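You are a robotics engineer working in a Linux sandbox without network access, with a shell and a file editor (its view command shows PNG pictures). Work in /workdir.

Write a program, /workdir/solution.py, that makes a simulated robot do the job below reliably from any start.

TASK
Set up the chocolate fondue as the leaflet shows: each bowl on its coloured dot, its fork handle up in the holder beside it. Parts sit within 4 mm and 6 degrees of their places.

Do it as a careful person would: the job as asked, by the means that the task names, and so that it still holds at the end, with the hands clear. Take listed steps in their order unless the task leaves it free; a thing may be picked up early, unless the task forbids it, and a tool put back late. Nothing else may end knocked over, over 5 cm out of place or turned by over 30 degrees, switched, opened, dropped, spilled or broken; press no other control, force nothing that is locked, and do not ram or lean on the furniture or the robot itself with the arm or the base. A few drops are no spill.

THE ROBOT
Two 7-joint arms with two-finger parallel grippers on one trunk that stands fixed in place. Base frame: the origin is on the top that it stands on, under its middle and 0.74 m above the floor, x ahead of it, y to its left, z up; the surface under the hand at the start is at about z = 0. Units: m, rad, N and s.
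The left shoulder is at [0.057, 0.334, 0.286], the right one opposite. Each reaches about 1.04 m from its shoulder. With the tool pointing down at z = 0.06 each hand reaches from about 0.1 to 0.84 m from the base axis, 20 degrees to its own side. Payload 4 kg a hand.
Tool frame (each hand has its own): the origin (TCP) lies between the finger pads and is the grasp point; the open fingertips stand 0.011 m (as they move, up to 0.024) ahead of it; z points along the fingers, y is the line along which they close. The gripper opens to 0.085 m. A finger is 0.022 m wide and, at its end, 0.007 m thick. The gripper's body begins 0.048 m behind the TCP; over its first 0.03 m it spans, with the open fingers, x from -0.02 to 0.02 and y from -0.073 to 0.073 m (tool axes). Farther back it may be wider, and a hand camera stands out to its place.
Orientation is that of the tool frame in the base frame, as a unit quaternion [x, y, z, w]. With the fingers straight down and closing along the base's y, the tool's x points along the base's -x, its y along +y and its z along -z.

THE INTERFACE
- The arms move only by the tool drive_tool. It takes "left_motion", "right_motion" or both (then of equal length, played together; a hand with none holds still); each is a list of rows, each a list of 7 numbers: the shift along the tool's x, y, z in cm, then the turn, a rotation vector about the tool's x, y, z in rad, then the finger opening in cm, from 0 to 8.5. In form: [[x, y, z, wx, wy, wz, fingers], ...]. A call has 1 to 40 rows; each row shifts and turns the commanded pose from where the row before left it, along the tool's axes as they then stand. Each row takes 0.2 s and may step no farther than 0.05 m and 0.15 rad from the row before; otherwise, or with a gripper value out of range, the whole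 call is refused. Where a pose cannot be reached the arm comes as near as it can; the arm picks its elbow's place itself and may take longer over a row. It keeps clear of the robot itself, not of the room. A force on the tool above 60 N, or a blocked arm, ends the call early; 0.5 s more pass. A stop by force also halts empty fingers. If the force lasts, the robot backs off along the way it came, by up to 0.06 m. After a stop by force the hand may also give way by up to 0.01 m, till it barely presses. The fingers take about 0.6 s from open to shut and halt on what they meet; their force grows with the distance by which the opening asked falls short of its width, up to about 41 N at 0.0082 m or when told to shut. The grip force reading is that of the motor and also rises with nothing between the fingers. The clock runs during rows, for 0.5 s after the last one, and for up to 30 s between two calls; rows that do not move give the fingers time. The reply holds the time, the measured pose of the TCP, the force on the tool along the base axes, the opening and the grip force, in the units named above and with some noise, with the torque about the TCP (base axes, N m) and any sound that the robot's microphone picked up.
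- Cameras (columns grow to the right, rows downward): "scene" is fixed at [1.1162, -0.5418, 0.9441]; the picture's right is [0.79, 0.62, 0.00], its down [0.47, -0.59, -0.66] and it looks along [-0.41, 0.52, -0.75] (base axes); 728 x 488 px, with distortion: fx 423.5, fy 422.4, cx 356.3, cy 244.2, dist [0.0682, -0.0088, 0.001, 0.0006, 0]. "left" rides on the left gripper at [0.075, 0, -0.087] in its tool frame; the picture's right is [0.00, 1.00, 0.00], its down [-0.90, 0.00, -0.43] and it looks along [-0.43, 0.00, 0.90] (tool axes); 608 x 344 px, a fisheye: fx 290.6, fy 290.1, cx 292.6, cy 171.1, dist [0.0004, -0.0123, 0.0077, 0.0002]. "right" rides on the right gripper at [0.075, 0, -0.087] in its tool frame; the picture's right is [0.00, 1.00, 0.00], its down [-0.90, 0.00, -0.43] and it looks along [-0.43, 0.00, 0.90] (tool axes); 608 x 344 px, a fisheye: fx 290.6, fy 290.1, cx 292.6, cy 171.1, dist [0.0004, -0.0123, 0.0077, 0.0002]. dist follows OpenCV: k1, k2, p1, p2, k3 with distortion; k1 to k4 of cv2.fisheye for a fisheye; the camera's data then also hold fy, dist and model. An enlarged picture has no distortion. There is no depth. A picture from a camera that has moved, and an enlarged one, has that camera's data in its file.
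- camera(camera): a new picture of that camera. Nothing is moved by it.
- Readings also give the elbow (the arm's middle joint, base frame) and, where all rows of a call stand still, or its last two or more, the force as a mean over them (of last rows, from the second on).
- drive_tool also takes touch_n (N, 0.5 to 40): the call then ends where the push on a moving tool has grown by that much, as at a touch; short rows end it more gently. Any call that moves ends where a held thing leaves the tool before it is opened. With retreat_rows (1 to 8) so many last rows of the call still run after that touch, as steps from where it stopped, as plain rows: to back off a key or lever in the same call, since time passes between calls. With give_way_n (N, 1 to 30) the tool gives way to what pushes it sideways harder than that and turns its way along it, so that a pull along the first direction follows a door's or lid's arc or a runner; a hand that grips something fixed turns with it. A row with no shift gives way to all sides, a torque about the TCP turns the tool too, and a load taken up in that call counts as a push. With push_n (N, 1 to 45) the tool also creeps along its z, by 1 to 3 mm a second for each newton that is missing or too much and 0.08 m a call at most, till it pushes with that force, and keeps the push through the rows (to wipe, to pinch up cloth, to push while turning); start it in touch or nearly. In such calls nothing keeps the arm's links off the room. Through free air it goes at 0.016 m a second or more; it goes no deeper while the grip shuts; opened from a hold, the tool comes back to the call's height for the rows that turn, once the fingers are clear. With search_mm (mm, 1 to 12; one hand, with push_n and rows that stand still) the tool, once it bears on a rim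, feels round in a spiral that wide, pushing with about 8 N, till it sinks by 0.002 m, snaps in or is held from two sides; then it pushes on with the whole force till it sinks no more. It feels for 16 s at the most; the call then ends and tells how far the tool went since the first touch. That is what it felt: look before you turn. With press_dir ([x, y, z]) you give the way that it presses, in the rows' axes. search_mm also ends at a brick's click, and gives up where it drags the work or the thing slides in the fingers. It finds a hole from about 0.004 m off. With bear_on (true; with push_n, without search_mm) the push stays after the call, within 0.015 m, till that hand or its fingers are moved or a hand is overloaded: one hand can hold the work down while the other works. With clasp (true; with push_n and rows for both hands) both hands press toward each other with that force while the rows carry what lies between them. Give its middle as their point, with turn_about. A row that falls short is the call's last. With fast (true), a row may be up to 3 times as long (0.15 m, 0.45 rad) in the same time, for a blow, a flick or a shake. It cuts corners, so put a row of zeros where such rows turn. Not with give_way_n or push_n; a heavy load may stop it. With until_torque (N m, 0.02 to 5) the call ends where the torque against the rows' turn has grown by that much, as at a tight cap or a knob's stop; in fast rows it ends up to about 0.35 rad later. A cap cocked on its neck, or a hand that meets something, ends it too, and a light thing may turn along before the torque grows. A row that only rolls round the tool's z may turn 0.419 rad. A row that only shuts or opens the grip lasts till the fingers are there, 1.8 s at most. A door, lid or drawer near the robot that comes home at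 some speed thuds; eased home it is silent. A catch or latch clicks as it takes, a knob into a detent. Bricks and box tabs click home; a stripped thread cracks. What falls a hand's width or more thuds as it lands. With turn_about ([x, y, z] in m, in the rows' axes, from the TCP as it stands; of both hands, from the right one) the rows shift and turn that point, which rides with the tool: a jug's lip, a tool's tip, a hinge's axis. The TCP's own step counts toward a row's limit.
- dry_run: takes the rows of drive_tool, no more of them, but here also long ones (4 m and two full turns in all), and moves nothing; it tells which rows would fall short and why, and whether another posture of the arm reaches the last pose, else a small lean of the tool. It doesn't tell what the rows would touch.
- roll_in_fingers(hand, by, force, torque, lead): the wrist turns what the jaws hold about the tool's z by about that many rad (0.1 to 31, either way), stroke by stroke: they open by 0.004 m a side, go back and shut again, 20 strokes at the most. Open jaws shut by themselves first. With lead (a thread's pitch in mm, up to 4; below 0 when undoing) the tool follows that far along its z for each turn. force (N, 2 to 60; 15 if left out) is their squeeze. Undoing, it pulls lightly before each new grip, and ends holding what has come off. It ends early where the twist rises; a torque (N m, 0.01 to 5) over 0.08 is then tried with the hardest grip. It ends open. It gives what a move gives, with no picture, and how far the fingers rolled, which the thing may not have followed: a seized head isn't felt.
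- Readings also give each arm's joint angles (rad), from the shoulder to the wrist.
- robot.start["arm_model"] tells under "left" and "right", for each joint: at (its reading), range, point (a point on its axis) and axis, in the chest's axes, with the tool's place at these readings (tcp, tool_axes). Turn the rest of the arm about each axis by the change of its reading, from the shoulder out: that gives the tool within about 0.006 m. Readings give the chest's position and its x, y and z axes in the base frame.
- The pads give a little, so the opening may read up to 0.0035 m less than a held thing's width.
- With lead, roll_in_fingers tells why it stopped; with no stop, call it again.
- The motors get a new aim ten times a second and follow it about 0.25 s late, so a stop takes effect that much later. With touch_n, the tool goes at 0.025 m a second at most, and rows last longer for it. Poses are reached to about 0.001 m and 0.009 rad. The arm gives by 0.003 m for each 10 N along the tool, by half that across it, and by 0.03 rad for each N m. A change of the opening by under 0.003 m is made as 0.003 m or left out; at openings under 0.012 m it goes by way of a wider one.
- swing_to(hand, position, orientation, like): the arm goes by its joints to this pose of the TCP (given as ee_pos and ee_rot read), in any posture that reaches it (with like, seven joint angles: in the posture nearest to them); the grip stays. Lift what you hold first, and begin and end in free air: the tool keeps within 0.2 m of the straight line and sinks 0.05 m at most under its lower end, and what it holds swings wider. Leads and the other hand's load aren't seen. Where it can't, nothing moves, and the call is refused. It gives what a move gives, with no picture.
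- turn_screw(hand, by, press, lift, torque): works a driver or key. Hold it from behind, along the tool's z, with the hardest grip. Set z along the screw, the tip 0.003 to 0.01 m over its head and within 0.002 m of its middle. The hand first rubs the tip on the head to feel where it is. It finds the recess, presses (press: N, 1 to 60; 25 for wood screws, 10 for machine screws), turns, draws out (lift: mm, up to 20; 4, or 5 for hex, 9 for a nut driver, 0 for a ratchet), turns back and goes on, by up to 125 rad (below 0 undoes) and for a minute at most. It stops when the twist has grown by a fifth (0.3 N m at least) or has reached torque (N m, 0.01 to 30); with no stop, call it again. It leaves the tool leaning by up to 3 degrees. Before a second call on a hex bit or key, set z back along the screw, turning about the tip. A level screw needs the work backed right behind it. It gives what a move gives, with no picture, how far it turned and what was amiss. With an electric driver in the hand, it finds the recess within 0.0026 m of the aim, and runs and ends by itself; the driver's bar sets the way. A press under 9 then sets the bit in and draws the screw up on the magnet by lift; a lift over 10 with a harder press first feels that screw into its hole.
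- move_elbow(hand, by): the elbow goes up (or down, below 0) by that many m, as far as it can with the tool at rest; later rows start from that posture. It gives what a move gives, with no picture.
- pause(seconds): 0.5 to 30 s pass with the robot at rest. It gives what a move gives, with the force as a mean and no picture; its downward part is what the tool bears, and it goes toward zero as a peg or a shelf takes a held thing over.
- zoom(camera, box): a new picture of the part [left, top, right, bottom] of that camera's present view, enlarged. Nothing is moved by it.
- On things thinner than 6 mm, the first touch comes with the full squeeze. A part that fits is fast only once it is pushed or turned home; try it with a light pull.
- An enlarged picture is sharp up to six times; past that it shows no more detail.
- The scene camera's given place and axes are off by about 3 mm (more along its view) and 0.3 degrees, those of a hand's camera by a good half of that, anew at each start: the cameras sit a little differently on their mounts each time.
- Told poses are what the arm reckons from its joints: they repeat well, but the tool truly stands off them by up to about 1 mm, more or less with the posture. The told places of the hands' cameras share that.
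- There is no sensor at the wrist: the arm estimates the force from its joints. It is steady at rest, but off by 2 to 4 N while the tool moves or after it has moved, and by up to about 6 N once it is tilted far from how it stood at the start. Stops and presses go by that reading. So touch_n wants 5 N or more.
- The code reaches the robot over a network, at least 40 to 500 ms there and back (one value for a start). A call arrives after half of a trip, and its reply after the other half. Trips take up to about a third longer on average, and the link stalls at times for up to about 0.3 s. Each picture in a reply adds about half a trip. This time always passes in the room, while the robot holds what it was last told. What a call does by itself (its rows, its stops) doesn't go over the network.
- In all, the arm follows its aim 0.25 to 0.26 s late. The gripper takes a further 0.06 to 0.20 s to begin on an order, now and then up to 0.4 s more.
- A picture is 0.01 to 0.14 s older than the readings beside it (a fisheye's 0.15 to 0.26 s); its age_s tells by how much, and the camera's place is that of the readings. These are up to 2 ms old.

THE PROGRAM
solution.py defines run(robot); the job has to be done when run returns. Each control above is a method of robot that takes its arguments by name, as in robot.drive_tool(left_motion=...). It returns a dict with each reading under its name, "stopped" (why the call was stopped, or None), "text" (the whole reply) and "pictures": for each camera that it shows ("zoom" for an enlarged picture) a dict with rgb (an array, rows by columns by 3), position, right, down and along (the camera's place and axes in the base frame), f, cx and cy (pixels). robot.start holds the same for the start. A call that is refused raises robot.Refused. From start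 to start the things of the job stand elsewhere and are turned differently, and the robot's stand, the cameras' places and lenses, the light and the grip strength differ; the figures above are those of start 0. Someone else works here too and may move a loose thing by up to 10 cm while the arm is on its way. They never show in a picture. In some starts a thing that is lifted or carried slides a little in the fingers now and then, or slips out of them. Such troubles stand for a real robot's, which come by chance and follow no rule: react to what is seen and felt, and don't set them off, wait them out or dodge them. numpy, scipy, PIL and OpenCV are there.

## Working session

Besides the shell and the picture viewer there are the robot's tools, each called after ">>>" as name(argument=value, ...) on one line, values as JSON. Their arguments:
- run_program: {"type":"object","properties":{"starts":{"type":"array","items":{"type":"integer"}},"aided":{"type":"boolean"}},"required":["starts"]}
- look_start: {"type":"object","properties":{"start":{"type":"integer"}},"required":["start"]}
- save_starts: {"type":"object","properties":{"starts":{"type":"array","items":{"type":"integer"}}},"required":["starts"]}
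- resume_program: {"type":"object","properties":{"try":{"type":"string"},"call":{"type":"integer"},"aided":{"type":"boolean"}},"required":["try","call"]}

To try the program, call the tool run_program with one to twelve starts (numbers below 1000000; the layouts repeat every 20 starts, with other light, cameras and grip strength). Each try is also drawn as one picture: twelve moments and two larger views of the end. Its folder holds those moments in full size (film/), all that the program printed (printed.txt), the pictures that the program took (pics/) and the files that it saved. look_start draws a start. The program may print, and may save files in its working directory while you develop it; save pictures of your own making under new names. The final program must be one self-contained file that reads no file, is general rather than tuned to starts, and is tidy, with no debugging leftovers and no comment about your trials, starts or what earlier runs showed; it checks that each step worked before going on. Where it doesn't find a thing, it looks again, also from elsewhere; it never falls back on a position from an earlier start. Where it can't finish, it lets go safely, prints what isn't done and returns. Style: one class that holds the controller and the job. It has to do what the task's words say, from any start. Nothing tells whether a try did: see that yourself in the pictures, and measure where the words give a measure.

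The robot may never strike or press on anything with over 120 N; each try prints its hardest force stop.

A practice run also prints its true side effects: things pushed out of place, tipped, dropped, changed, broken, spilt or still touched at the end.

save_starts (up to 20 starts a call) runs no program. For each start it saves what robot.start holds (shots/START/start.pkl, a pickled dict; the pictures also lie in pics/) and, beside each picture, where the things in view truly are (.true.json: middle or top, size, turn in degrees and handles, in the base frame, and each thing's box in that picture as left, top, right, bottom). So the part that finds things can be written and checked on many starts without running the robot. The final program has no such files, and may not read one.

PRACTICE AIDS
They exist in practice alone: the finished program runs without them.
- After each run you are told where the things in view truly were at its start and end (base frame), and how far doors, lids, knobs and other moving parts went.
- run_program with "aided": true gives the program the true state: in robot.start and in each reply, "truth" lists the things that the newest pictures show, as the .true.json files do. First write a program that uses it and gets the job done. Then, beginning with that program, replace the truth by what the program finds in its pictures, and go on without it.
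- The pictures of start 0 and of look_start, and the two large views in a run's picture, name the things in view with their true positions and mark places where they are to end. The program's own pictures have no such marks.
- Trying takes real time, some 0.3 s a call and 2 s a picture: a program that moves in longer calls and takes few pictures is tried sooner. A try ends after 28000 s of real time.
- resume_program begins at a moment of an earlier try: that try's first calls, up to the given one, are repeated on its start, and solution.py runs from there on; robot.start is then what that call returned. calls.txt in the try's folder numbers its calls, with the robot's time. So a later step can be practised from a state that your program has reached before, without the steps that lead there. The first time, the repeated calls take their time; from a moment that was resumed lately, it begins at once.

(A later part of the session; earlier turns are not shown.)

```bash
cd /workdir && wc -l src/*.py && cat src/e_job.py
```

```text
  229 src/a_shapes.py
  284 src/b_vision.py
  193 src/c_body.py
   72 src/d_parts.py
  701 src/e_job.py
 1479 total


# ---------------------------------------------------------------- the controller and the job

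HOVER = 0.07        # the hand looks at a part from so far before it grips
LIFT = 0.055        # and lifts it straight up by so much
ROOM = 0.015        # kept around the hand and its load on the way
SAG = 0.02          # kept under the load besides, since it may slide in the fingers
FULL_OPENING = 0.085
LONGEST_REACH = 0.724


class Fondue:
    """Keeps a model of what stands on the table, plans the arms' ways through it, and does the job."""

    def __init__(self, robot):
        start = robot.start
        chest = axes_pose(start["chest position"], start["chest axes"])
        self.robot = robot
        self.tool, self.angles, self.width, self.force = {}, {}, {}, {}
        self.note(start)
        self.arm = {hand: make_arm(start["arm_model"][hand], chest) for hand in HANDS}
        self.told_mount = {hand: invert(self.tool[hand]) @ told_pose(start["pictures"][hand]) for hand in HANDS}
        self.mount = dict(self.told_mount)
        self.cast = {hand: colour_cast(start["pictures"][hand]["rgb"]) for hand in HANDS}
        self.opening = {hand: FULL_OPENING for hand in HANDS}
        self.held = {hand: None for hand in HANDS}
        self.grasp = {}         # the held part's pose in the tool's axes
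        self.source = {}        # where it was taken from
        self.pose = {}          # where each thing that isn't held was last seen
        self.done = set()
        self.missed = set()     # not seen again where it was
        self.rightings = dict.fromkeys(FORKS, 0)
        self.random = np.random.default_rng(0)

    # ------------------------------------------------------------ moving

    def note(self, reply):
        for hand in HANDS:
            turn = Rotation.from_quat(reply[hand + "_ee_rot"]).as_rotvec()
            self.tool[hand] = rigid(reply[hand + "_ee_pos"], turn)
            self.angles[hand] = np.array(reply[hand + "_joint angles"])
            self.width[hand] = reply[hand + "_grip_width"]
            self.force[hand] = reply[hand + "_contact_force"]
        return reply["stopped"]

    def drive(self, hand, path, **options):
        """Send the tool along poses, one a row. Tells why it stopped early, or None."""
        steps = invert(np.concatenate([self.tool[hand][None], path[:-1]])) @ path
        rows = np.c_[100 * steps[:, :3, 3], turn_of(steps), np.full(len(path), 100 * self.opening[hand])]
        for first in range(0, len(rows), 40):
            stopped = self.note(self.robot.drive_tool(**{hand + "_motion": rows[first:first + 40].tolist()}, **options))
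            name = self.held[hand]
            if name and self.width[hand] < PARTS[name]["width"] - 0.0045:
                self.pose[name], self.held[hand] = self.held_pose(hand), None
                self.missed.add(name)
                raise RuntimeError(f"the {name} slipped out")
            if stopped:
                return stopped
        return None

    def straight(self, hand, goal, pace=0.02, **options):
        return self.drive(hand, stretch(self.tool[hand], goal, pace), **options)

    def set_fingers(self, hand, opening):
        if opening != self.opening[hand]:
            self.opening[hand] = opening
            self.drive(hand, self.tool[hand][None])

    def held_pose(self, hand):
        return self.tool[hand] @ self.grasp[self.held[hand]]

    def solids(self, hand, without=None):
        """All that a hand may run into, or that may hide something from it."""
        other = OTHER[hand]
        behind = self.pose["board"][0, 3] if "board" in self.pose else 0.58
        found = [(TABLE, np.eye(4)), (LEAFLET, along(0, behind) @ LEAFLET_PLACE),
                 (make_solid(boxes=hand_boxes(self.width[other])), self.tool[other])]
        corners = links(self.arm[other], self.angles[other][None])[0][0]
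        for a, b in zip(corners, corners[1:]):
            found.append((make_solid([(0, 0, 0, 48, -20, length(b - a) / MM + 20)]), pointing(a, b - a)))
        found += [(SHAPES[name], pose) for name, pose in self.pose.items() if name != without]
        if self.held[other] not in (None, without):
            found.append((SHAPES[self.held[other]], self.held_pose(other)))
        return found

    def clearance(self, hand, poses, width=None, without=None):
        """The least gap between the gripper and anything else, for each tool pose."""
        balls = box_balls(hand_boxes(self.width[hand] if width is None else width) * MM)
        return (gaps(self.solids(hand, without), apply(poses, balls[:, :3])) - balls[:, 3]).min(-1)

    def way_gaps(self, hand, poses):
        """The same for the gripper together with its load, also if that should sag."""
        least, name = self.clearance(hand, poses), self.held[hand]
        for sag in (0, SAG) if name else ():
            balls = PARTS[name]["balls"]
            centres = apply(along(2, -sag) @ poses @ self.grasp[name], balls[:, :3])
            least = np.minimum(least, (gaps(self.solids(hand), centres) - balls[:, 3]).min(-1) + sag / 2)
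        return least

    def wrist_reach(self, hand, poses):
        return poses[..., :3, 3] - 0.31 * poses[..., :3, 2] - self.arm[hand]["points"][1]

    def awkwardness(self, hand, poses):
        """A cost for tool poses that stretch or fold the arm or twist the wrist; endless out of reach."""
        wrist = self.wrist_reach(hand, poses)
        reach = length(wrist)
        outward = (poses[..., :2, 0] * wrist[..., :2]).sum(-1) / length(wrist[..., :2])
        cost = np.interp(reach, [0.25, 0.33, 0.4, 0.69, 0.73], [6, 0.7, 0, 0, 2.4]) + 2 * np.maximum(-0.4 - outward, 0)
        return np.where(reach < LONGEST_REACH, cost, np.inf)

    def effort(self, hand, poses):
        """A cost for the way to tool poses, higher where the direct way would strain the arm."""
        flat = poses.reshape(-1, 4, 4)
        angles = np.tile(self.angles[hand], (len(flat), 1))
        for _ in range(12):
            angles = approach(self.arm[hand], angles, flat)[0]
        distance, angle = apart(self.tool[hand], poses)
        return 2 * distance + 0.25 * angle + np.clip(8 * (strain(angles) - 0.9), 0, 1.2).reshape(distance.shape)

    def raised(self, hand, pose, height):
        """A tool pose lifted to a height, and moved toward or from the shoulder as far as the arm needs."""
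        pose = along(2, max(height - pose[2, 3], 0)) @ pose
        wrist = self.wrist_reach(hand, pose)
        least, most = np.sqrt(np.maximum(np.array([0.3, 0.705]) ** 2 - wrist[2] ** 2, 0.01)) / length(wrist[:2])
        return rigid([*wrist[:2] * (np.clip(1, least, most) - 1), 0]) @ pose

    def ways(self, hand, goal):
        """Paths to a tool pose, the plainest first: straight, by ever greater heights, then with the wrist turned over."""
        start, arm = self.tool[hand], self.arm[hand]
        pace = 0.03 if self.held[hand] else 0.045
        heights = max(start[2, 3], goal[2, 3]) + np.array([0, 0.03, 0.06, 0.1, 0.15, 0.21, 0.28])
        corners = [(start, goal)] + [(self.raised(hand, start, z), self.raised(hand, goal, z)) for z in heights[heights < 0.5]]
        for by_joints, (first, last) in itertools.product((False, True), corners):
            up, down = stretch(start, first, pace), stretch(last, goal, pace)
            if by_joints:
                angles = follow(arm, self.angles[hand], up)
                ends = postures(arm, last) if angles is not None else []
                middles = [sweep(arm, angles[-1], end, pace) for end in ends]
            else:
                middles = [stretch(first, last, pace, long_way) for long_way in (False, True)]
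            for middle in middles:
                yield np.concatenate([up, middle, down])

    def route(self, hand, goal, room=ROOM):
        """A free way to a tool pose that the arm can follow, with its last joint angles; or None.

        Near its ends, a way needs no more room than there is at those ends.
        """
        arm, solids = self.arm[hand], self.solids(hand)
        for path in self.ways(hand, goal):
            trail = follow(arm, self.angles[hand], path)
            if trail is None or room == ROOM and strain(trail[-1]) > 1:
                continue
            gap = gaps(solids, links(arm, trail)[1]).min(1)
            if gap.min() < min(0.042 + room, gap[0] - 0.002):
                continue
            fine = refined(np.concatenate([self.tool[hand][None], path]))
            gap = self.way_gaps(hand, fine)
            gone = np.r_[0, np.cumsum(np.dot([1, 0.1], apart(fine[:-1], fine[1:])))]
            ends = np.minimum(gap[0] + 6 * room * gone, gap[-1] + 6 * room * (gone[-1] - gone))
            if (gap > np.minimum(room, ends) - 0.002).all():
                return path, trail[-1]
        return None

    def take_way(self, hand, goals):
        """Go to the first of some tool poses to which there is a way. Tells which one it was, or None."""
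        for room in (ROOM, ROOM / 3):
            for index, goal in enumerate(goals):
                way = self.route(hand, goal, room)
                if way:
                    self.go(hand, way[0])
                    return index
            self.raise_elbow(hand)
        return None

    def travel(self, hand, goals):
        """The same, if need be after the other hand has made room, after a step aside, or by way of the parking place."""
        index = self.take_way(hand, goals)
        for mover, spots in ((OTHER[hand], self.parking), (hand, self.nearby), (hand, self.parking)):
            if index is None and len(goals) and (mover == hand or not self.held[mover]):
                self.take_way(mover, spots(mover))
                index = self.take_way(hand, goals)
        if index is None:
            raise RuntimeError(f"the {hand} arm finds no free way")
        return index

    def go(self, hand, path):
        stopped = self.drive(hand, path)
        if stopped or apart(self.tool[hand], path[-1])[0] > 0.01:
            raise RuntimeError(f"the {hand} arm was held up on its way ({stopped})")

    def raise_elbow(self, hand):
        """Bring an elbow that has drifted outward back up."""
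        if abs(self.angles[hand][2]) > 0.5:
            try:
                self.note(self.robot.move_elbow(hand=hand, by=0.3))
            except self.robot.Refused:
                pass

    def parking(self, hand):
        """Tool poses out of the way, the nearest first."""
        spots = rigid([0.42, 0.42 * SIDE[hand], 0.3]) @ about(2, full_turn(12)) @ DOWN
        return spots[np.argsort(self.awkwardness(hand, spots) + self.effort(hand, spots))[:6]]

    def nearby(self, hand):
        """Tool poses around the present one, the easiest and roomiest first."""
        spots = rigid(self.random.normal(size=(60, 3)) * 0.06) @ self.tool[hand]
        return spots[np.argsort(self.awkwardness(hand, spots) - 30 * self.way_gaps(hand, spots))[:6]]

    def park(self, hand):
        spots = self.parking(hand)
        if apart(self.tool[hand], spots[0])[0] > 0.03:
            self.travel(hand, spots)
            self.raise_elbow(hand)

    # ------------------------------------------------------------ looking

    def picture(self, hand, point=None, radius=None):
        """A hand camera's picture: all of it, or enlarged to so many metres around a point."""
        lens = self.robot.start["pictures"][hand]
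        if radius is None:
            picture = self.robot.camera(camera=hand)["pictures"][hand]
        else:
            ahead = apply(invert(self.tool[hand] @ self.mount[hand]), point[None])[0]
            size = np.array(lens["rgb"].shape[1::-1])
            half = np.clip(lens["f"] * np.arctan2(radius, length(ahead)), 52, size[1] / 2)
            centre = np.clip(pixels(lens, ahead), half, size - half)
            box = np.r_[centre - half, centre + half].astype(int).tolist()
            picture = self.robot.zoom(camera=hand, box=box)["pictures"]["zoom"]
        self.tool[hand] = told_pose(picture) @ invert(self.told_mount[hand])
        view = dict(picture, hand=hand, pose=self.tool[hand] @ self.mount[hand], cast=self.cast[hand], maps={},
                    blur=0.7 if radius is None else 1.0)
        view["free"] = hand_mask(view, self.width[hand], self.mount[hand])
        return view

    def sight_lines(self, hand, eyes, points, name):
        """Which of the points of a thing can be seen from each eye, with all else in the way."""
        solids = self.solids(hand, name)[2:]
        if self.held[hand] not in (None, name):
            solids.append((SHAPES[self.held[hand]], self.held_pose(hand)))
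        rays = eyes[..., None, :] - points
        reach = length(rays)[..., None]
        steps = np.minimum(np.r_[2:30:2.5, 30:260:7] * MM, 0.9 * reach) / reach
        return gaps(solids, points[:, None] + steps[..., None] * rays[..., None, :], 0.002).min(-1) > 0

    def measure(self, name, views, guess, spread, pivot=None):
        """Fit a thing near a guess, leaving out what other things hide of it."""
        shape, trimmed = SHAPES[name], []
        for view in views:
            points = apply(guess, outline(shape, view, (invert(view["pose"]) @ guess)[None])[0][0])
            trimmed.append(dict(view, in_sight=self.sight_lines(view["hand"], view["pose"][:3, 3], points, name)))
        return fit(shape, trimmed, guess, spread, pivot)

    def go_and_look(self, hand, points, distance, unlike=(), name=None, sideways=False):
        """Bring a camera to where it sees the points, from another side than in the earlier views."""
        point = points.mean(0)
        leans = (-0.6, -0.3, 1.0, 1.25) if sideways else (-0.3, 0, 0.2, 0.45)
        tools = (about(2, full_turn(18))[:, None] @ DOWN @ about(1, np.array(leans))).reshape(-1, 4, 4)
        sights = (tools @ self.mount[hand] @ about(0, 0.17))[:, :3, 2]
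        eyes = point - distance * sights
        tools[:, :3, 3] = eyes - apply(tools, self.mount[hand][None, :3, 3])[:, 0]
        cost = self.awkwardness(hand, tools) + self.effort(hand, tools)
        cost[self.clearance(hand, tools, FULL_OPENING) < ROOM] = np.inf
        cost += 8 * (1 - self.sight_lines(hand, eyes, points, name).mean(-1))
        for view in unlike:
            earlier = point - view["pose"][:3, 3]
            if sideways:
                cost += 8 * np.maximum(abs(np.cos(np.arctan2(*sights.T[:2]) - np.arctan2(*earlier[:2]))) - 0.5, 0)
            else:
                cost += 12 * np.maximum(0.5 - length(sights - earlier / length(earlier)), 0)
        order = np.argsort(cost)[:10]
        self.travel(hand, tools[order[np.isfinite(cost[order])]])
        self.set_fingers(hand, FULL_OPENING)

    def move_board(self, pose):
        change = pose @ invert(self.pose.get("board", pose))
        self.pose["board"] = pose
        for name in self.done:
            self.pose[name] = change @ self.pose[name]
< truncated lines 288-412 >
...         if not way:
                continue
            down = follow(self.arm[hand], way[1], stretch(hovers[turn, style], picks[turn, style], 0.03))
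            ends = places[np.argsort(place_cost[:, style])[:min(4, np.isfinite(place_cost[:, style]).sum())], style]
            if down is not None and any(len(postures(self.arm[hand], end)) for end in ends):
                return grips[turn, style], way[0]
        return None

    def reach_for(self, name):
        """Bring a hand over a part and see that it is there. Gives the hand and the grip."""
        for _ in range(4):
            if name in self.missed or name not in self.pose:
                self.find(name)
            first = "left" if self.pose[name][1, 3] > self.pose["board"][1, 3] else "right"
            for hand, room in itertools.product((first, OTHER[first]), (ROOM, ROOM / 3)):
                self.park(OTHER[hand])
                if room < ROOM:
                    self.park(hand)
                self.raise_elbow(hand)
                plan = self.plan_pick(hand, name, room)
                if plan:
                    break
            else:
                raise RuntimeError(f"there is no room to grip the {name}")
            self.go(hand, plan[1])
            self.set_fingers(hand, FULL_OPENING)
            middle = middle_of(SHAPES[name], self.pose[name])
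            view = self.picture(hand, middle, 0.12)
            near = [other for other in PARTS if other in self.pose and other not in self.done | self.missed
                    and length(middle_of(SHAPES[other], self.pose[other]) - middle) < 0.12]
            seen = {other: self.still_there(other, view) for other in near}
            gone = [other for other in near if seen[other] is False or other == name and not seen[other]]
            if not gone:
                return hand, plan[0]
            self.missed.update(gone)
            views = self.survey(hand, middle * [1, 1, 0] + [0, 0, 0.02])
            for other in gone:
                self.spot(other, views, middle, (0.003, 0.018), True)
        raise RuntimeError(f"the {name} doesn't stay where it was seen")

    def take(self, name):
        """Close a hand on a part. Tells which hand."""
        part = PARTS[name]
        hand, held_at = self.reach_for(name)
        goal = self.pose[name] @ held_at
        self.set_fingers(hand, part["opening"])
        blocked = self.straight(hand, goal @ along(2, -0.03)) or any(
            self.straight(hand, goal @ along(2, -back), 0.004, touch_n=9) for back in (0.012, 0))
        if not blocked or apart(self.tool[hand], goal)[0] < 0.002:
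            self.set_fingers(hand, part["squeeze"])
        if abs(self.width[hand] - part["width"]) > 0.004:
            self.missed.add(name)
            raise RuntimeError(f"the fingers didn't close on the {name}")
        self.grasp[name] = invert(goal) @ self.pose.pop(name)
        self.held[hand] = name
        self.source[name] = self.held_pose(hand)
        return hand

    def rise(self, hand, height):
        self.straight(hand, along(2, height) @ self.tool[hand], 0.012)

    # ------------------------------------------------------------ placing

    def watch(self, hand, name, points, views):
        """Add a close picture of some points of a part, from a new side."""
        tall = name in FORKS or name == self.held[OTHER[hand]]
        self.go_and_look(hand, points, 0.27 if tall else 0.2, views, name, tall)
        views.append(self.picture(hand, points.mean(0), 0.12 if tall else 0.1))

    def measure_held(self, hand, name, mouth, from_outside):
        """See how the part sits in the fingers, and the board below it. Tells whether both showed."""
        shape, pose, views = SHAPES[name], self.held_pose(hand), []
        foot = apply(invert(self.mount[hand]), self.grasp[name][None, :3, 3])[0]
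        if from_outside or foot[1] > 0.25 * foot[2]:
            height = min(shape["high"][2], 0.1) / MM
            points = np.vstack([apply(pose, rod(0, height, 5) * MM), [mouth] * 2, mouth - [0, 0, 0.01]])
            for _ in range(2):
                self.watch(OTHER[hand], name, points, views)
            spread = np.array([0.003, 0.002, 0.002, 0.03, 0.04, 0.015])
        else:
            views.append(self.picture(hand, pose[:3, 3], 0.07 + shape["high"][0]))
            spread = np.array([0.002, 0.0007, 0.002, 0.012, 0.03, 0.012 if name != "ring" else 0.04])
        wide = np.maximum(spread, [0.01, 0.001, 0.012, 0.03, 0.15, 0.03])
        find = self.locate(name, views, pose, spread, wide, self.tool[hand] @ along(2, 0.015))
        if find["edge"] > 0.52:
            self.grasp[name] = invert(self.tool[hand]) @ find["pose"]
        board_there = self.measure_board(views)
        if board_there is False:
            self.find("board")
        return find["edge"] > 0.52 and board_there is not False

    def carry(self, hand, name):
        """Bring the part over its place. Tells by which of its turns it goes in."""
        above = along(2, PARTS[name]["depth"] + SAG + 0.008)
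        places = self.place_of(name) @ invert(self.grasp[name])
        cost = self.placing_cost(hand, name, places) + self.effort(hand, above @ places)
        order = np.argsort(cost)[:8]
        order = order[np.isfinite(cost[order])]
        return order[self.travel(hand, above @ places[order])]

    def lower(self, hand, goal, heights, force):
        """Go down to some heights over a tool pose, one after the other, until something is touched."""
        return any(self.straight(hand, along(2, height) @ goal, 0.003, touch_n=force) for height in heights)

    def put(self, hand, name):
        """Bring the held part into its place."""
        depth, unseen, failures, turn = PARTS[name]["depth"], 0, 0, self.carry(hand, name)
        for _ in range(9):
            expected = self.place_of(name)[turn] @ invert(self.grasp[name])
            mouth = self.place_of(name)[turn][:3, 3] + [0, 0, depth]
            if not self.measure_held(hand, name, mouth, unseen % 2):
                unseen += 1
                turn = self.carry(hand, name)
                continue
            goal = self.place_of(name)[turn] @ invert(self.grasp[name])
            distance, angle = apart(expected, goal)
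            if distance > 0.008 or angle > 0.1:
                turn = self.carry(hand, name)
                continue
            last = 0.008 if name in FORKS else -0.005
            self.lower(hand, goal, [depth + 0.014, depth + 0.008, depth + 0.004, last], 8 + 2 * failures)
            if self.tool[hand][2, 3] < goal[2, 3] + (0.016 if name in FORKS else min(0.45 * depth, 0.004)):
                return goal
            failures += 1
            self.rise(hand, goal[2, 3] + depth + SAG - self.tool[hand][2, 3])
        raise RuntimeError(f"the {name} doesn't go into its place")

    def stand_fork(self, hand, goal):
        """From the tool pose that holds a fork in the middle of its holder, set it against the wall and press it down."""
        aside = (goal[:3, 0] + goal[:3, 2]) * [1, 1, 0]
        goal = rigid(FORK_ASIDE * aside / length(aside)) @ goal
        self.straight(hand, along(2, 0.004) @ goal, 0.003)
        self.lower(hand, goal, [-0.008], 8)
        unloaded = self.force[hand][2]
        for _ in range(4):
            self.drive(hand, along(2, [-0.002]) @ self.tool[hand])
            if self.force[hand][2] > unloaded + FORK_PRESS:
                break

    def let_go(self, hand):
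        """Open the fingers as far as what is between them needs, and draw them back."""
        name, opening = self.held[hand], min(max(self.opening[hand], self.width[hand] + 0.006), FULL_OPENING)
        if name:
            self.pose[name], self.held[hand] = self.held_pose(hand), None
            opening = PARTS[name]["opening"] + 0.012 * (self.tool[hand][2, 2] > -0.5)
        self.set_fingers(hand, opening)
        self.straight(hand, drawn_back(self.tool[hand]), 0.012)

    def misfit(self, name):
        """How far the middle of a part is from its place, and by how much it leans."""
        off = invert(self.place_of(name)) @ self.pose[name]
        off = off[np.argmin(length(turn_of(off)))]
        middle = np.array([0, 0, SHAPES[name]["high"][2] / 2])
        shift = apply(off, middle[None])[0] - middle
        return length(shift * [1, 1, 0.4 if name in FORKS else 1]), np.arccos(min(off[2, 2], 1))

    def is_placed(self, name):
        distance, lean = self.misfit(name)
        if name in FORKS:
            return lean < 0.09 and distance < (0.0039 if self.rightings[name] < 3 else 0.007)
        return lean < 0.07 and distance < 0.0035

    def locate_standing(self, name, views):
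        shape, pose = SHAPES[name], self.pose[name]
        spread, wide = leeway(shape, pose, 0.002, 0.002, 0.03, 0.03), leeway(shape, pose, 0.007, 0.004, 0.12, 0.3)
        return self.locate(name, views, pose, spread, wide, pose @ along(2, PARTS[name]["depth"]))

    def check(self, hand, name):
        """Look from two or three sides whether a part stands in its place."""
        views = []
        for count in (1, 2, 3):
            self.watch(hand, name, apply(self.pose[name], SHAPES[name]["edges"][::8, :3]), views)
            if count == 1:
                continue
            self.measure_board(views)
            find = self.locate_standing(name, views)
            if is_seen(find):
                self.pose[name] = find["pose"]
                if self.is_placed(name):
                    return
        if not is_seen(find):
            self.missed.add(name)
        raise RuntimeError(f"the {name} doesn't stand in its place")

    # ------------------------------------------------------------ the job

    def set_down(self, hand):
        """Put the held part back where it was taken from, or else on a free spot of the table."""
        name = self.held[hand]
        source, balls = self.source[name], PARTS[name]["balls"]
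        lowest = (apply(source, balls[:, :3])[:, 2] - balls[:, 3]).min()
        shifts = np.array([[x, y, -lowest] for x in np.arange(-0.24, 0.02, 0.04) for y in np.arange(-0.16, 0.17, 0.04)])
        spots = rigid(shifts[np.argsort(length(shifts))]) @ source
        free = (gaps(self.solids(hand)[1:], apply(spots, balls[:, :3])) - balls[:, 3]).min(-1) > 0.02
        for goal in np.concatenate([source[None], spots[free][:6]]) @ invert(self.grasp[name]):
            if apart(self.tool[hand], goal)[0] < 0.025 or self.take_way(hand, [along(2, LIFT) @ goal]) is not None:
                self.lower(hand, goal, [0.004, -0.01], 8)
                if self.tool[hand][2, 3] < goal[2, 3] + 0.006:
                    return self.let_go(hand)
                self.rise(hand, 0.03)
        raise RuntimeError(f"there is no place to set down the {name}")

    def recover(self):
        """Put down what is held, and draw the hands out of the work."""
        for hand in HANDS:
            if self.held[hand]:
                self.set_down(hand)
            elif self.clearance(hand, self.tool[hand][None])[0] < 0.004:
                self.let_go(hand)

    def attempt(self, what, step, times):
        """Try a step until it works. Tells whether it did."""
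        for _ in range(times):
            try:
                self.recover()
                step()
                return True
            except (RuntimeError, self.robot.Refused) as trouble:
                print(f"{what}: {trouble}")
        return False

    def get_ready(self):
        self.find("board")
        for hand in ("left", "right"):
            self.park(OTHER[hand])
            self.raise_elbow(hand)
            self.calibrate(hand)
            point = self.pose["board"][:3, 3] + [0.07, 0.33 * SIDE[hand], 0.02]
            views = self.survey(hand, point)
            for name in KITS[hand]:
                self.spot(name, views, point, (0.0,) if name not in PARTS else (0.017,) if name in FORKS else (0.005,))

    def install(self, name):
        """Bring a part to its place, unless it seems to be there already, and check it."""
        known = name in self.pose and name not in self.missed
        if known and self.is_placed(name):
            hand = "left" if self.pose[name][1, 3] > self.pose["board"][1, 3] else "right"
            self.park(OTHER[hand])
        else:
            hand = self.take(name)
            places = self.place_of(name)
            distances, angles = apart(places, self.source[name])
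            if name in FORKS and distances[0] < 0.008:
                self.rightings[name] += 1
                goal = places[np.argmin(angles)] @ invert(self.grasp[name])
            else:
                self.rise(hand, LIFT)
                goal = self.put(hand, name)
            if name in FORKS:
                self.stand_fork(hand, goal)
            self.let_go(hand)
        self.check(OTHER[hand] if name in FORKS and self.tool[hand][2, 2] > -0.5 else hand, name)
        self.done.add(name)

    def install_all(self):
        """Install the parts in their order. The forks begin on the right, as the hand reaches in from the left."""
        forks = sorted(FORKS, key=lambda name: self.place_of(name)[0, 1, 3])
        for name in [name for name in PARTS if name not in FORKS] + forks:
            if name not in self.done and self.done.issuperset(PARTS[name]["needs"]):
                self.attempt(name, lambda: self.install(name), 5)

    def review(self):
        """Look over the board once more, and count as undone what may have left its place since."""
        self.park("left")
        views = self.survey("right", self.pose["board"][:3, 3] + [0, 0, 0.06], 0.38)
        if self.measure_board(views) is False:
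            self.find("board")
        for name in self.done.intersection(list(PARTS)[5:]):
            find = self.locate_standing(name, views)
            distance = length(middle_of(SHAPES[name], find["pose"]) - middle_of(SHAPES[name], self.pose[name]))
            if find["shown"] > 0.5 and (not is_seen(find) or distance > 0.003):
                self.done.remove(name)

    def clear(self, hand):
        """Take a hand out of the work; what it could not put back is set down where it is."""
        if self.held[hand]:
            self.lower(hand, self.tool[hand], [-self.tool[hand][2, 3]], 8)
            self.let_go(hand)
        self.park(hand)

    def work(self):
        if self.attempt("getting ready", self.get_ready, 3):
            self.install_all()
            self.attempt("looking it over", self.review, 2)
            self.install_all()
        self.attempt("putting down", self.recover, 1)
        for hand in HANDS:
            try:
                self.clear(hand)
            except (RuntimeError, self.robot.Refused) as trouble:
                print(f"clearing the {hand} hand: {trouble}")
        undone = [name for name in PARTS if name not in self.done]
        print("Not done: " + ", ".join(undone) if undone else "The fondue is set up.")


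def run(robot):
    Fondue(robot).work()
```

```bash
cd /workdir && cat src/d_parts.py && cat src/c_body.py
```

```text
# ---------------------------------------------------------------- the parts and their places

def grip(height, ahead, lean=0.0, offset=0.0, bearing=0.0, flip=0.0):
    """A tool pose in a part's axes; the pads touch at a height and offset, so many mm ahead of the TCP."""
    touch = about(2, bearing) @ rigid([0, offset * MM, height * MM]) @ about(2, flip)
    return touch @ DOWN @ about(1, lean) @ along(2, -ahead * MM)


def lying_grip(height, past, lean, width, **more):
    """A grip on a lying part, with the fingertips so many mm below its axis."""
    slant = abs(np.pi / 2 - abs(lean))
    return grip(height, fingertip(width * MM) / MM - (past - 11 * np.sin(slant)) / np.cos(slant), lean, **more)


def make_part(shape, place, depth, width, opening, grips, squeeze=0, turns=24, needs=()):
    """A part with its place on the board, how deep it goes in there, and its grips, each with a cost."""
    return dict(shape=shape, place=rigid(np.multiply(place, MM)), depth=depth * MM, width=width * MM,
                opening=opening * MM, squeeze=squeeze * MM, turns=about(2, full_turn(turns)), needs=needs,
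                grips=np.array([pose for pose, _ in grips]), costs=np.array([cost for _, cost in grips]),
                balls=tube_balls(shape["tubes"]))


def make_parts():
    """The parts in the leaflet's order."""
    slants, flips = (-0.8, 0.8), (0, np.pi)
    parts = {"tealight": make_part(
        TEALIGHT, (0, 0, BOARD_TOP), 6, 37.5, 52, squeeze=32, grips=[(grip(12, 18.5), 0)]
        + [(grip(12, 20, lean), 1) for lean in (-0.17, 0.17)] + [(lying_grip(13, 4, lean, 38), 4) for lean in slants])}
    legs = ["leg 1", "leg 2", "leg 3"]
    for name, at in zip(legs, SOCKETS):
        parts[name] = make_part(
            LEG, (*at, BOARD_TOP), 16, 12, 26, grips=[(grip(62, 11, lean), 3 * abs(lean)) for lean in (0, -0.17, 0.17, -0.35)]
            + [(lying_grip(62, 5, lean, 12), 4 + lean) for lean in slants])
    parts["ring"] = make_part(
        RING, (0, 0, 93), 12, 7.3, 26, turns=3, needs=legs, grips=[
            (grip(5, 20.5, lean, 44.6, np.radians(bearing - 90), flip), 6 * abs(lean) + abs(bearing) / 50)
            for bearing in (-22.5, -7.5, 7.5, 22.5) for flip in flips for lean in (0, -0.1, 0.1)])
    parts["pot"] = make_part(
        POT, (0, 0, 74), 28, 9, 28, needs=["ring"],
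        grips=[(grip(50, 12, lean, 44, 0, flip), 8 * abs(lean)) for flip in flips for lean in (0, -0.17, 0.17)]
        + [(lying_grip(54, 10, lean, 9, offset=44, flip=flip), 4) for lean in slants for flip in flips])
    for colour, at in DOTS.items():
        parts[colour + " bowl"] = make_part(
            bowl_shape(colour), (*at, BOARD_TOP), 5, 56, 68, squeeze=49,
            grips=[(grip(24, 9, lean), 2 * abs(lean)) for lean in (0, -0.17, 0.17, -0.35)]
            + [(lying_grip(24, 9, lean, 56), 4) for lean in slants])
    for colour, at in HOLDERS.items():
        parts[colour + " fork"] = make_part(
            fork_shape(colour), (*at, BOARD_TOP), 45, 11.7, 18,
            grips=[(lying_grip(height, 5.5, np.pi / 2 - slant, 12), 2 * abs(slant - 0.07) + (158 - height) / 40)
                   for height in (158, 135, 115) for slant in (-0.12, 0, 0.12)] + [(grip(160, 10), 3)])
    return parts


PARTS = make_parts()
FORKS = [colour + " fork" for colour in HOLDERS]
SHAPES = {"board": BOARD, "pot tray": POT_TRAY, "fork tray": FORK_TRAY,
          **{name: part["shape"] for name, part in PARTS.items()}}
KITS = {"right": ["pot tray", *list(PARTS)[:6]], "left": ["fork tray", *list(PARTS)[6:]]}

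# A fork has play in its holder. Set aside against the wall and pressed down, it stays upright when let go.
FORK_ASIDE = 3.4 * MM
FORK_PRESS = 8.0

# Room that is kept free: the table, the leaflet that leans back behind the board, and the table's far ends.
TABLE = make_solid(boxes=[(500, 0, -50, 900, 1200, 50)]
                   + [(500, side * 850, 0, 600, 300, 70) for side in (-1, 1)]
                   + [(200, side * 850, 0, 220, 260, 280) for side in (-1, 1)])
LEAFLET = make_solid(boxes=[(-168, 0, -80, 168, 330, 80)])
LEAFLET_PLACE = rigid([-0.11, 0, 0], [0, np.radians(54), 0])


# ---------------------------------------------------------------- the robot's body

def fingertip(width):
    """How far the fingertips stand ahead of the TCP at an opening."""
    return 0.024 - 0.013 * (max(width - 0.01, 0) / 0.075) ** 2


def hand_blocks(width):
    """Corner points of the pieces of the gripper that its own camera sees, in the tool's axes."""
    half, tip = width / 2 / MM, fingertip(width) / MM
    joint = (58 + 0.2 * half, -62 - 0.5 * half)
    pieces = [(11.5, [(half, tip), (half + 7.5, tip), (half, tip - 39), (half + 7.5, tip - 39)]),
              (8.0, [(half + 7, tip - 6), (half + 15, tip - 6), (half + 7, tip - 39), (half + 15, tip - 39)]),
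              (15.0, [(half + 3, tip - 37), (half + 34, tip - 37), (half + 34, tip - 55), (half + 3, tip - 52)]),
              (20.0, [(half + 1.5, tip - 40), (half + 14, tip - 37), (20, -76), (7, -76)]),
              (15.0, [(half + 17, tip - 46), (half + 34, tip - 42), (joint[0] + 9, joint[1]), (joint[0] - 12, joint[1])]),
              (16.0, [(0, -47), (24, -47), (42, -75), (0, -75)])]
    return [np.array([[x, side * y, z] for x in (-deep, deep) for y, z in corners]) * MM
            for deep, corners in pieces for side in (-1, 1)]


def hand_mask(view, width, mount):
    """Which pixels of a hand camera's picture the gripper leaves free."""
    hidden = np.zeros(view["rgb"].shape[:2], np.uint8)
    for block in hand_blocks(width):
        corners = np.clip(pixels(view, apply(invert(mount), block)), -3000, 3000).astype(np.int32)
        cv2.fillConvexPoly(hidden, cv2.convexHull(corners), 1)
    return cv2.dilate(hidden, np.ones((5, 5), np.uint8)) == 0


def hand_boxes(width):
    """The gripper as boxes in the tool's axes, in millimetres."""
    half, tip = width / 2 / MM, fingertip(width) / MM
    joint = -74 - 0.5 * half
    fingers = [(half + 3.6, tip - 19.5, 11, 3.6, 19.5), (half + 10.5, tip - 23, 8, 3.7, 16),
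               (half + 18.5, tip - 46, 15, 15.5, 9), (50 + 0.25 * half, (joint + tip - 44) / 2, 16, 16, (tip - 44 - joint) / 2)]
    return np.array([(0, side * y, z, *sizes) for y, z, *sizes in fingers for side in (-1, 1)]
                    + [(0, 0, -66, 20, 40, 18), (0, 0, -108, 36, 40, 30), (-42, 0, -98, 12, 19, 19),
                       (66, 0, -96, 32, 22, 16), (20, 0, -150, 59, 42, 13)], float)


def box_balls(boxes):
    """Balls (centre and radius) that fill boxes."""
    balls = []
    for centre, half in zip(boxes[:, :3], boxes[:, 3:]):
        r = half.min()
        ticks = [np.linspace(r - h, h - r, int(np.ceil(1.3 * (h - r) / r)) + 1) for h in half]
        for places, radius in ((ticks, r), ([(0.15 * r - h, h - 0.15 * r) for h in half], 0.15 * r)):
            points = centre + np.stack(np.meshgrid(*places), -1).reshape(-1, 3)
            balls.append(np.c_[points, np.full(len(points), radius)])
    return np.vstack(balls)


def tube_balls(tubes):
    """Balls that line the outside of tubes."""
    balls = []
    for x, y, _, outer, low, high in tubes:
        r = min(outer, (high - low) / 2, 8 * MM)
        for z in np.linspace(low + r, high - r, int(np.ceil((high - low - 2 * r) / max(1.5 * r, 6 * MM))) + 1):
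            points = circle(outer - r, z, int(4 * (outer - r) / r) + 1, x, y)
            balls.append(np.c_[points, np.full(len(points), r)])
    return np.vstack(balls)


def gaps(solids, points, most=0.07):
    """The distance of points from the nearest of the solids, each a shape and its pose; below 0 inside."""
    flat = points.reshape(-1, 3)
    least = np.full(len(flat), most)
    for solid, pose in solids:
        local = apply(invert(pose), flat)
        near = np.flatnonzero(((local > solid["low"] - most) & (local < solid["high"] + most)).all(1))
        local = local[near]
        beyond = [abs(local - box[:3]) - box[3:] for box in solid["boxes"]]
        for x, y, inner, outer, low, high in solid["tubes"]:
            r = np.hypot(local[:, 0] - x, local[:, 1] - y)
            beyond.append(np.stack([np.maximum(r - outer, inner - r) if inner else r - outer,
                                    np.maximum(local[:, 2] - high, low - local[:, 2])], 1))
        for out in beyond:
            least[near] = np.minimum(least[near], length(np.maximum(out, 0)) + np.minimum(out.max(1), 0))
    return least.reshape(points.shape[:-1])


def make_arm(model, chest):
    """An arm's joints in the base frame, each as a twist, from the robot's own model."""
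    points, axes = apply(chest, np.array(model["point"])), np.array(model["axis"]) @ chest[:3, :3].T
    axes /= length(axes)[:, None]
    twists = np.zeros((7, 4, 4))
    twists[:, :3, :3] = np.cross(np.eye(3), axes[:, None])
    twists[:, :3, 3] = np.cross(points, axes)
    return dict(at=np.array(model["at"]), limits=np.array(model["range"]), points=points, axes=axes, twists=twists,
                tool=chest @ axes_pose(model["tcp"], model["tool_axes"]))


def forward(arm, angles):
    """The tool's pose and the joints' points and axes, for rows of joint angles."""
    turns = (angles - arm["at"])[..., None, None]
    steps = np.eye(4) + np.sin(turns) * arm["twists"] + (1 - np.cos(turns)) * (arm["twists"] @ arm["twists"])
    for joint in range(1, 7):
        steps[:, joint] = steps[:, joint - 1] @ steps[:, joint]
    points = np.einsum("njab,jb->nja", steps[..., :3, :3], arm["points"]) + steps[..., :3, 3]
    return steps[:, 6] @ arm["tool"], points, np.einsum("njab,jb->nja", steps[..., :3, :3], arm["axes"])


def approach(arm, angles, pose):
    """One step of rows of joint angles toward a tool pose, by the least change; and how far off they were."""
    tool, points, axes = forward(arm, angles)
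    slopes = np.concatenate([np.cross(axes, tool[:, None, :3, 3] - points), 0.3 * axes], 2)
    miss = np.c_[pose[..., :3, 3] - tool[:, :3, 3], 0.3 * turn_of(pose @ invert(tool))]
    step = (slopes @ np.linalg.solve(slopes.transpose(0, 2, 1) @ slopes + 1e-5 * np.eye(6), miss[..., None]))[..., 0]
    return angles + step * 0.5 / np.maximum(length(step), 0.5)[:, None], length(miss)


def follow(arm, angles, path, spare=0.1):
    """The joint angles along a path of tool poses; None if the arm cannot follow with so much to spare."""
    angles, trail = np.array([angles], float), []
    least = min(slack(arm, angles)[0] - 0.02, spare)
    for pose in path:
        for _ in range(3):
            angles, miss = approach(arm, angles, pose)
        if miss[0] > 2 * MM or slack(arm, angles)[0] < least:
            return None
        trail.append(angles[0])
    return np.array(trail)


def postures(arm, pose):
    """The easiest joint angles that reach a tool pose, for each of the wrist's two ways."""
    angles = np.array([[0, 0.8, elbow, 1.5, twist, bend, roll] for elbow in (-0.5, 0.5) for twist in (-1.3, 0, 1.3)
                       for bend in (-1.3, 1.3) for roll in (-1.8, 0, 1.8)])
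    for _ in range(18):
        angles, miss = approach(arm, wrap(angles), pose)
    angles = angles[(miss < MM) & (slack(arm, angles) > 0.1) & (angles[:, 1] > 0) & (strain(angles) < 1)]
    angles = angles[np.argsort(strain(angles))]
    return angles[np.sort(np.unique(angles[:, 5] > 0, return_index=True)[1])]


def strain(angles):
    """Over 1 where the elbow has dropped far to a side, or the wrist is near an end of its travel."""
    return (abs(angles[..., [2, 4, 5, 6]]) / [1.15, 2.3, 1.85, 2.75]).max(-1)


def slack(arm, angles):
    """How far joint angles are from the nearest limit; a straight elbow counts as one."""
    room = np.minimum(angles - arm["limits"][:, 0], arm["limits"][:, 1] - angles).min(1)
    return np.minimum(room, angles[:, 3] - 0.2)


def links(arm, angles):
    """Points along the arm from the middle of the upper arm to the gripper."""
    tool, points, _ = forward(arm, angles)
    corners = np.stack([points[:, 2], points[:, 3], points[:, 5], tool[:, :3, 3] - 0.18 * tool[:, :3, 2]], 1)
    shares = np.linspace(0, 1, 7)[:, None, None, None]
    return corners, np.concatenate(corners[:, :-1] * (1 - shares) + corners[:, 1:] * shares, 1)


def drawn_back(poses):
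    """Where a tool goes after letting go: back along its fingers if it is level, else up."""
    level = poses[..., 2:3, 2:3] > -0.5
    return np.where(level, poses @ along(2, -0.045), along(2, 0.045) @ poses)


def eased(size):
    """The shares of a way, so many rows long, that are done after each row, with a gentle start and end."""
    rows = np.arange(int(np.ceil(size + 1.8)) if size > 0.3 else 1)
    steps = np.minimum(0.3 + 0.5 * np.minimum(rows, rows[::-1]), 1)
    return np.cumsum(steps) / steps.sum()


def stretch(a, b, pace, long_way=False):
    """Tool poses, one a row, straight from a to b; the tool may spin the long way round."""
    leans = [lean_of(pose[:3, 2]) for pose in (a, b)]
    first, last = (turn_of(rigid(turn=-lean) @ pose @ DOWN)[2] for lean, pose in zip(leans, (a, b)))
    spin = wrap(last - first)
    spin -= 2 * np.pi * np.sign(spin) * long_way
    shift = b[:3, 3] - a[:3, 3]
    shares = eased(max(length(shift) / pace, (abs(spin) + length(leans[1] - leans[0])) / min(0.14, 5 * pace)))[:, None]
    leaned = rigid(a[:3, 3] + shares * shift, leans[0] + shares * (leans[1] - leans[0]))
    return leaned @ about(2, first + shares[:, 0] * spin) @ DOWN


def sweep(arm, angles, posture, pace):
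    """Tool poses, one a row, that lead the joints to a posture; the wrist turns over only while it isn't twisted."""
    knots = [angles, posture]
    if angles[5] * posture[5] < 0:
        middle = angles + (posture - angles) * angles[5] / (angles[5] - posture[5])
        knots[1:1] = [np.r_[middle[:4], 0, np.clip(end[5], -0.4, 0.4), middle[6]] for end in knots]
    trail = np.vstack([np.linspace(a, b, 30) for a, b in zip(knots, knots[1:])])
    poses = forward(arm, trail)[0]
    distances, turns = apart(poses[:-1], poses[1:])
    done = np.r_[0, np.cumsum(np.maximum(distances / pace, turns / 0.13) + 1e-6)]
    return forward(arm, np.stack([np.interp(eased(done[-1]) * done[-1], done, joint) for joint in trail.T], 1))[0]
```

```bash
cd /workdir && sed -n 280,418p src/e_job.py
```

```text
            self.pose[name] = change @ self.pose[name]

    def spot(self, name, views, point, heights, lying=False):
        """Search the pictures for a thing around a point. Tells whether it is there, and notes its pose."""
        shape, finds = SHAPES[name], []
        rests = [] if name in FORKS else [(np.eye(4), 1 if shape["round"] else 72)]
        if not rests or lying and name != "ring":
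            rests.append((along(2, shape["high"][0]) @ about(1, np.pi / 2), 36))
        twins = [middle_of(shape, self.pose[twin]) for twin in self.pose
                 if twin != name and SHAPES[twin] is shape and twin not in self.missed]
        for view in views:
            for (rest, turns), height in itertools.product(rests, heights):
                for pose in scan(shape, view, along(2, height) @ rest, full_turn(turns), point):
                    if all(length(middle_of(shape, pose) - twin) > 0.01 for twin in twins):
                        finds.append(self.measure(name, views, pose, leeway(shape, pose, 0.004, 0.005, 0.03, 0.04)))
            best = max(finds, key=lambda find: find["score"], default=None)
            if best and is_seen(best):
                if name == "board":
                    self.move_board(best["pose"])
                self.pose[name] = best["pose"]
                self.missed.discard(name)
                return True
        return False

    def survey(self, hand, point, distance=0.3):
        """Two pictures of the table around a point, from different sides."""
        views = []
        for _ in range(2):
            self.go_and_look(hand, np.array([point]), distance, views)
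            views.append(self.picture(hand))
        return views

    def find(self, name):
        """Look for a thing where it was last, and then over all of the table."""
        last = middle_of(SHAPES[name], self.pose[name])[:2] if name in self.pose else np.array([0.5, 0])
        ahead = self.pose["board"][0, 3] if "board" in self.pose else 0.5
        spots = np.array([[ahead + x, y] for x in (-0.03, 0.12) for y in (-0.42, -0.21, 0, 0.21, 0.42)])
        for x, y in [last, *spots[np.argsort(length(spots - last))]]:
            hand = "left" if y > 0 else "right"
            hand = OTHER[hand] if self.held[hand] else hand
            if not self.held[OTHER[hand]]:
                self.park(OTHER[hand])
            point = np.array([x, y, 0.02])
            heights = (0.0,) if name not in PARTS else (0.003, 0.018)
            if self.spot(name, self.survey(hand, point), point, heights, name in PARTS):
                return
        raise RuntimeError(f"the {name} is nowhere to be seen")

    def calibrate(self, hand):
        """Find how a camera sits on its mount, from pictures of the board with the hand turned three ways."""
        board, views, finds = self.pose["board"], [], []
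        outward = board[:3, 3] - self.arm[hand]["points"][1]
        turns = np.array([-1.7, 0, 1.7]) * (-1 if self.angles[hand][6] > 0 else 1)
        for turn, height in zip(turns + np.arctan2(outward[1], outward[0]) + np.pi, (0.13, 0.24, 0.13)):
            self.travel(hand, [rigid([*board[:2, 3], height]) @ about(2, turn) @ DOWN])
            views.append(self.picture(hand, board[:3, 3], 0.2))
            finds.append(self.measure("board", views[-1:], board, [0.005, 0.005, 0.004, 0.005, 0.005, 0.02]))
        if not all(map(is_seen, finds)):
            raise RuntimeError("the board is not where it was")
        board, fix = fit_mount(views, [find["pose"] for find in finds])
        self.mount[hand] = self.mount[hand] @ fix
        self.move_board(board)

    def locate(self, name, views, guess, spread, wide, pivot=None):
        """Fit a thing within a spread of a guess; or within a wide one, if it fits clearly better there."""
        near = self.measure(name, views, guess, spread, pivot)
        far = self.measure(name, views, guess, wide, pivot) if near["edge"] < 0.75 else near
        if far["score"] > near["score"] + 0.06:
            return self.measure(name, views, far["pose"], spread, pivot)
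        return near

    def measure_board(self, views):
        """Bring the board's pose up to date. Tells whether it is there, or None if too little of it shows."""
        spread = np.array([0.002, 0.002, 0.001, 0.002, 0.002, 0.008])
        find = self.locate("board", views, self.pose["board"], spread, spread * [12, 12, 1, 1, 1, 8])
        if find["edge"] < 1.3 * min(find["shown"], 0.3):
            return False if find["shown"] > 0.1 else None
        if find["shown"] > 0.2:
            self.move_board(find["pose"])
        return True

    def still_there(self, name, view, update=True):
        """Whether a picture shows a thing where it is thought to be, or None if it can't tell."""
        shape, pose = SHAPES[name], self.pose[name]
        find = self.measure(name, [view], pose, leeway(shape, pose, 0.002, 0.001, 0.006, 0.025))
        if is_seen(find):
            self.pose[name] = find["pose"] if update else pose
            return True
        return None if find["shown"] < 0.6 else False

    # ------------------------------------------------------------ picking

    def place_of(self, name):
        """The poses in which a part is in its place."""
        return self.pose["board"] @ PARTS[name]["place"] @ PARTS[name]["turns"]

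    def crowding(self, hand, name, poses, moves):
        """A cost for having the fingers around a part at tool poses, and for the moves that belong to that."""
        cost = np.maximum.reduce([self.awkwardness(hand, move) for move in [poses, *moves]])
        open_ = np.isfinite(cost)
        gap = np.minimum.reduce([self.clearance(hand, move[open_], PARTS[name]["opening"], name)
                                 for move in [poses, *moves]])
        cost[open_] += np.where(gap > -1.5 * MM, 3 * np.exp(-gap / 0.003) + np.exp(-gap / 0.015), np.inf)
        return cost

    def placing_cost(self, hand, name, places):
        ups = [along(2, up) @ places for up in (0.02, PARTS[name]["depth"] + SAG + 0.01)]
        return self.crowding(hand, name, places, [*ups, drawn_back(places)])

    def plan_pick(self, hand, name, room):
        """A grip from which the part can also be put in its place, and the way to look at it; or None."""
        part = PARTS[name]
        grips = part["turns"][:, None] @ part["grips"]
        picks, places = self.pose[name] @ grips, self.place_of(name)[:, None] @ part["grips"]
        hovers = picks @ along(2, -HOVER)
        place_cost = self.placing_cost(hand, name, places)
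        askew = abs(picks[..., 2, 1])
        cost = np.where((askew < 0.35) & (picks[..., 2, 2] < -0.55), part["costs"] + 15 * askew, np.inf)
        usable = np.isfinite(cost)
        moves = [picks @ along(2, -0.02), hovers, along(2, LIFT) @ picks]
        cost[usable] += self.crowding(hand, name, picks[usable], [move[usable] for move in moves])
        cost[usable] += np.where(self.clearance(hand, hovers[usable], FULL_OPENING) > 0.004, 0, np.inf)
        cost += place_cost.min(0) + self.effort(hand, hovers)
        for turn, style in zip(*np.unravel_index(np.argsort(cost, None)[:12], cost.shape)):
            way = np.isfinite(cost[turn, style]) and self.route(hand, hovers[turn, style], room)
            if not way:
                continue
            down = follow(self.arm[hand], way[1], stretch(hovers[turn, style], picks[turn, style], 0.03))
            ends = places[np.argsort(place_cost[:, style])[:min(4, np.isfinite(place_cost[:, style]).sum())], style]
            if down is not None and any(len(postures(self.arm[hand], end)) for end in ends):
                return grips[turn, style], way[0]
        return None

    def reach_for(self, name):
        """Bring a hand over a part and see that it is there. Gives the hand and the grip."""
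        for _ in range(4):
            if name in self.missed or name not in self.pose:
                self.find(name)
            first = "left" if self.pose[name][1, 3] > self.pose["board"][1, 3] else "right"
```

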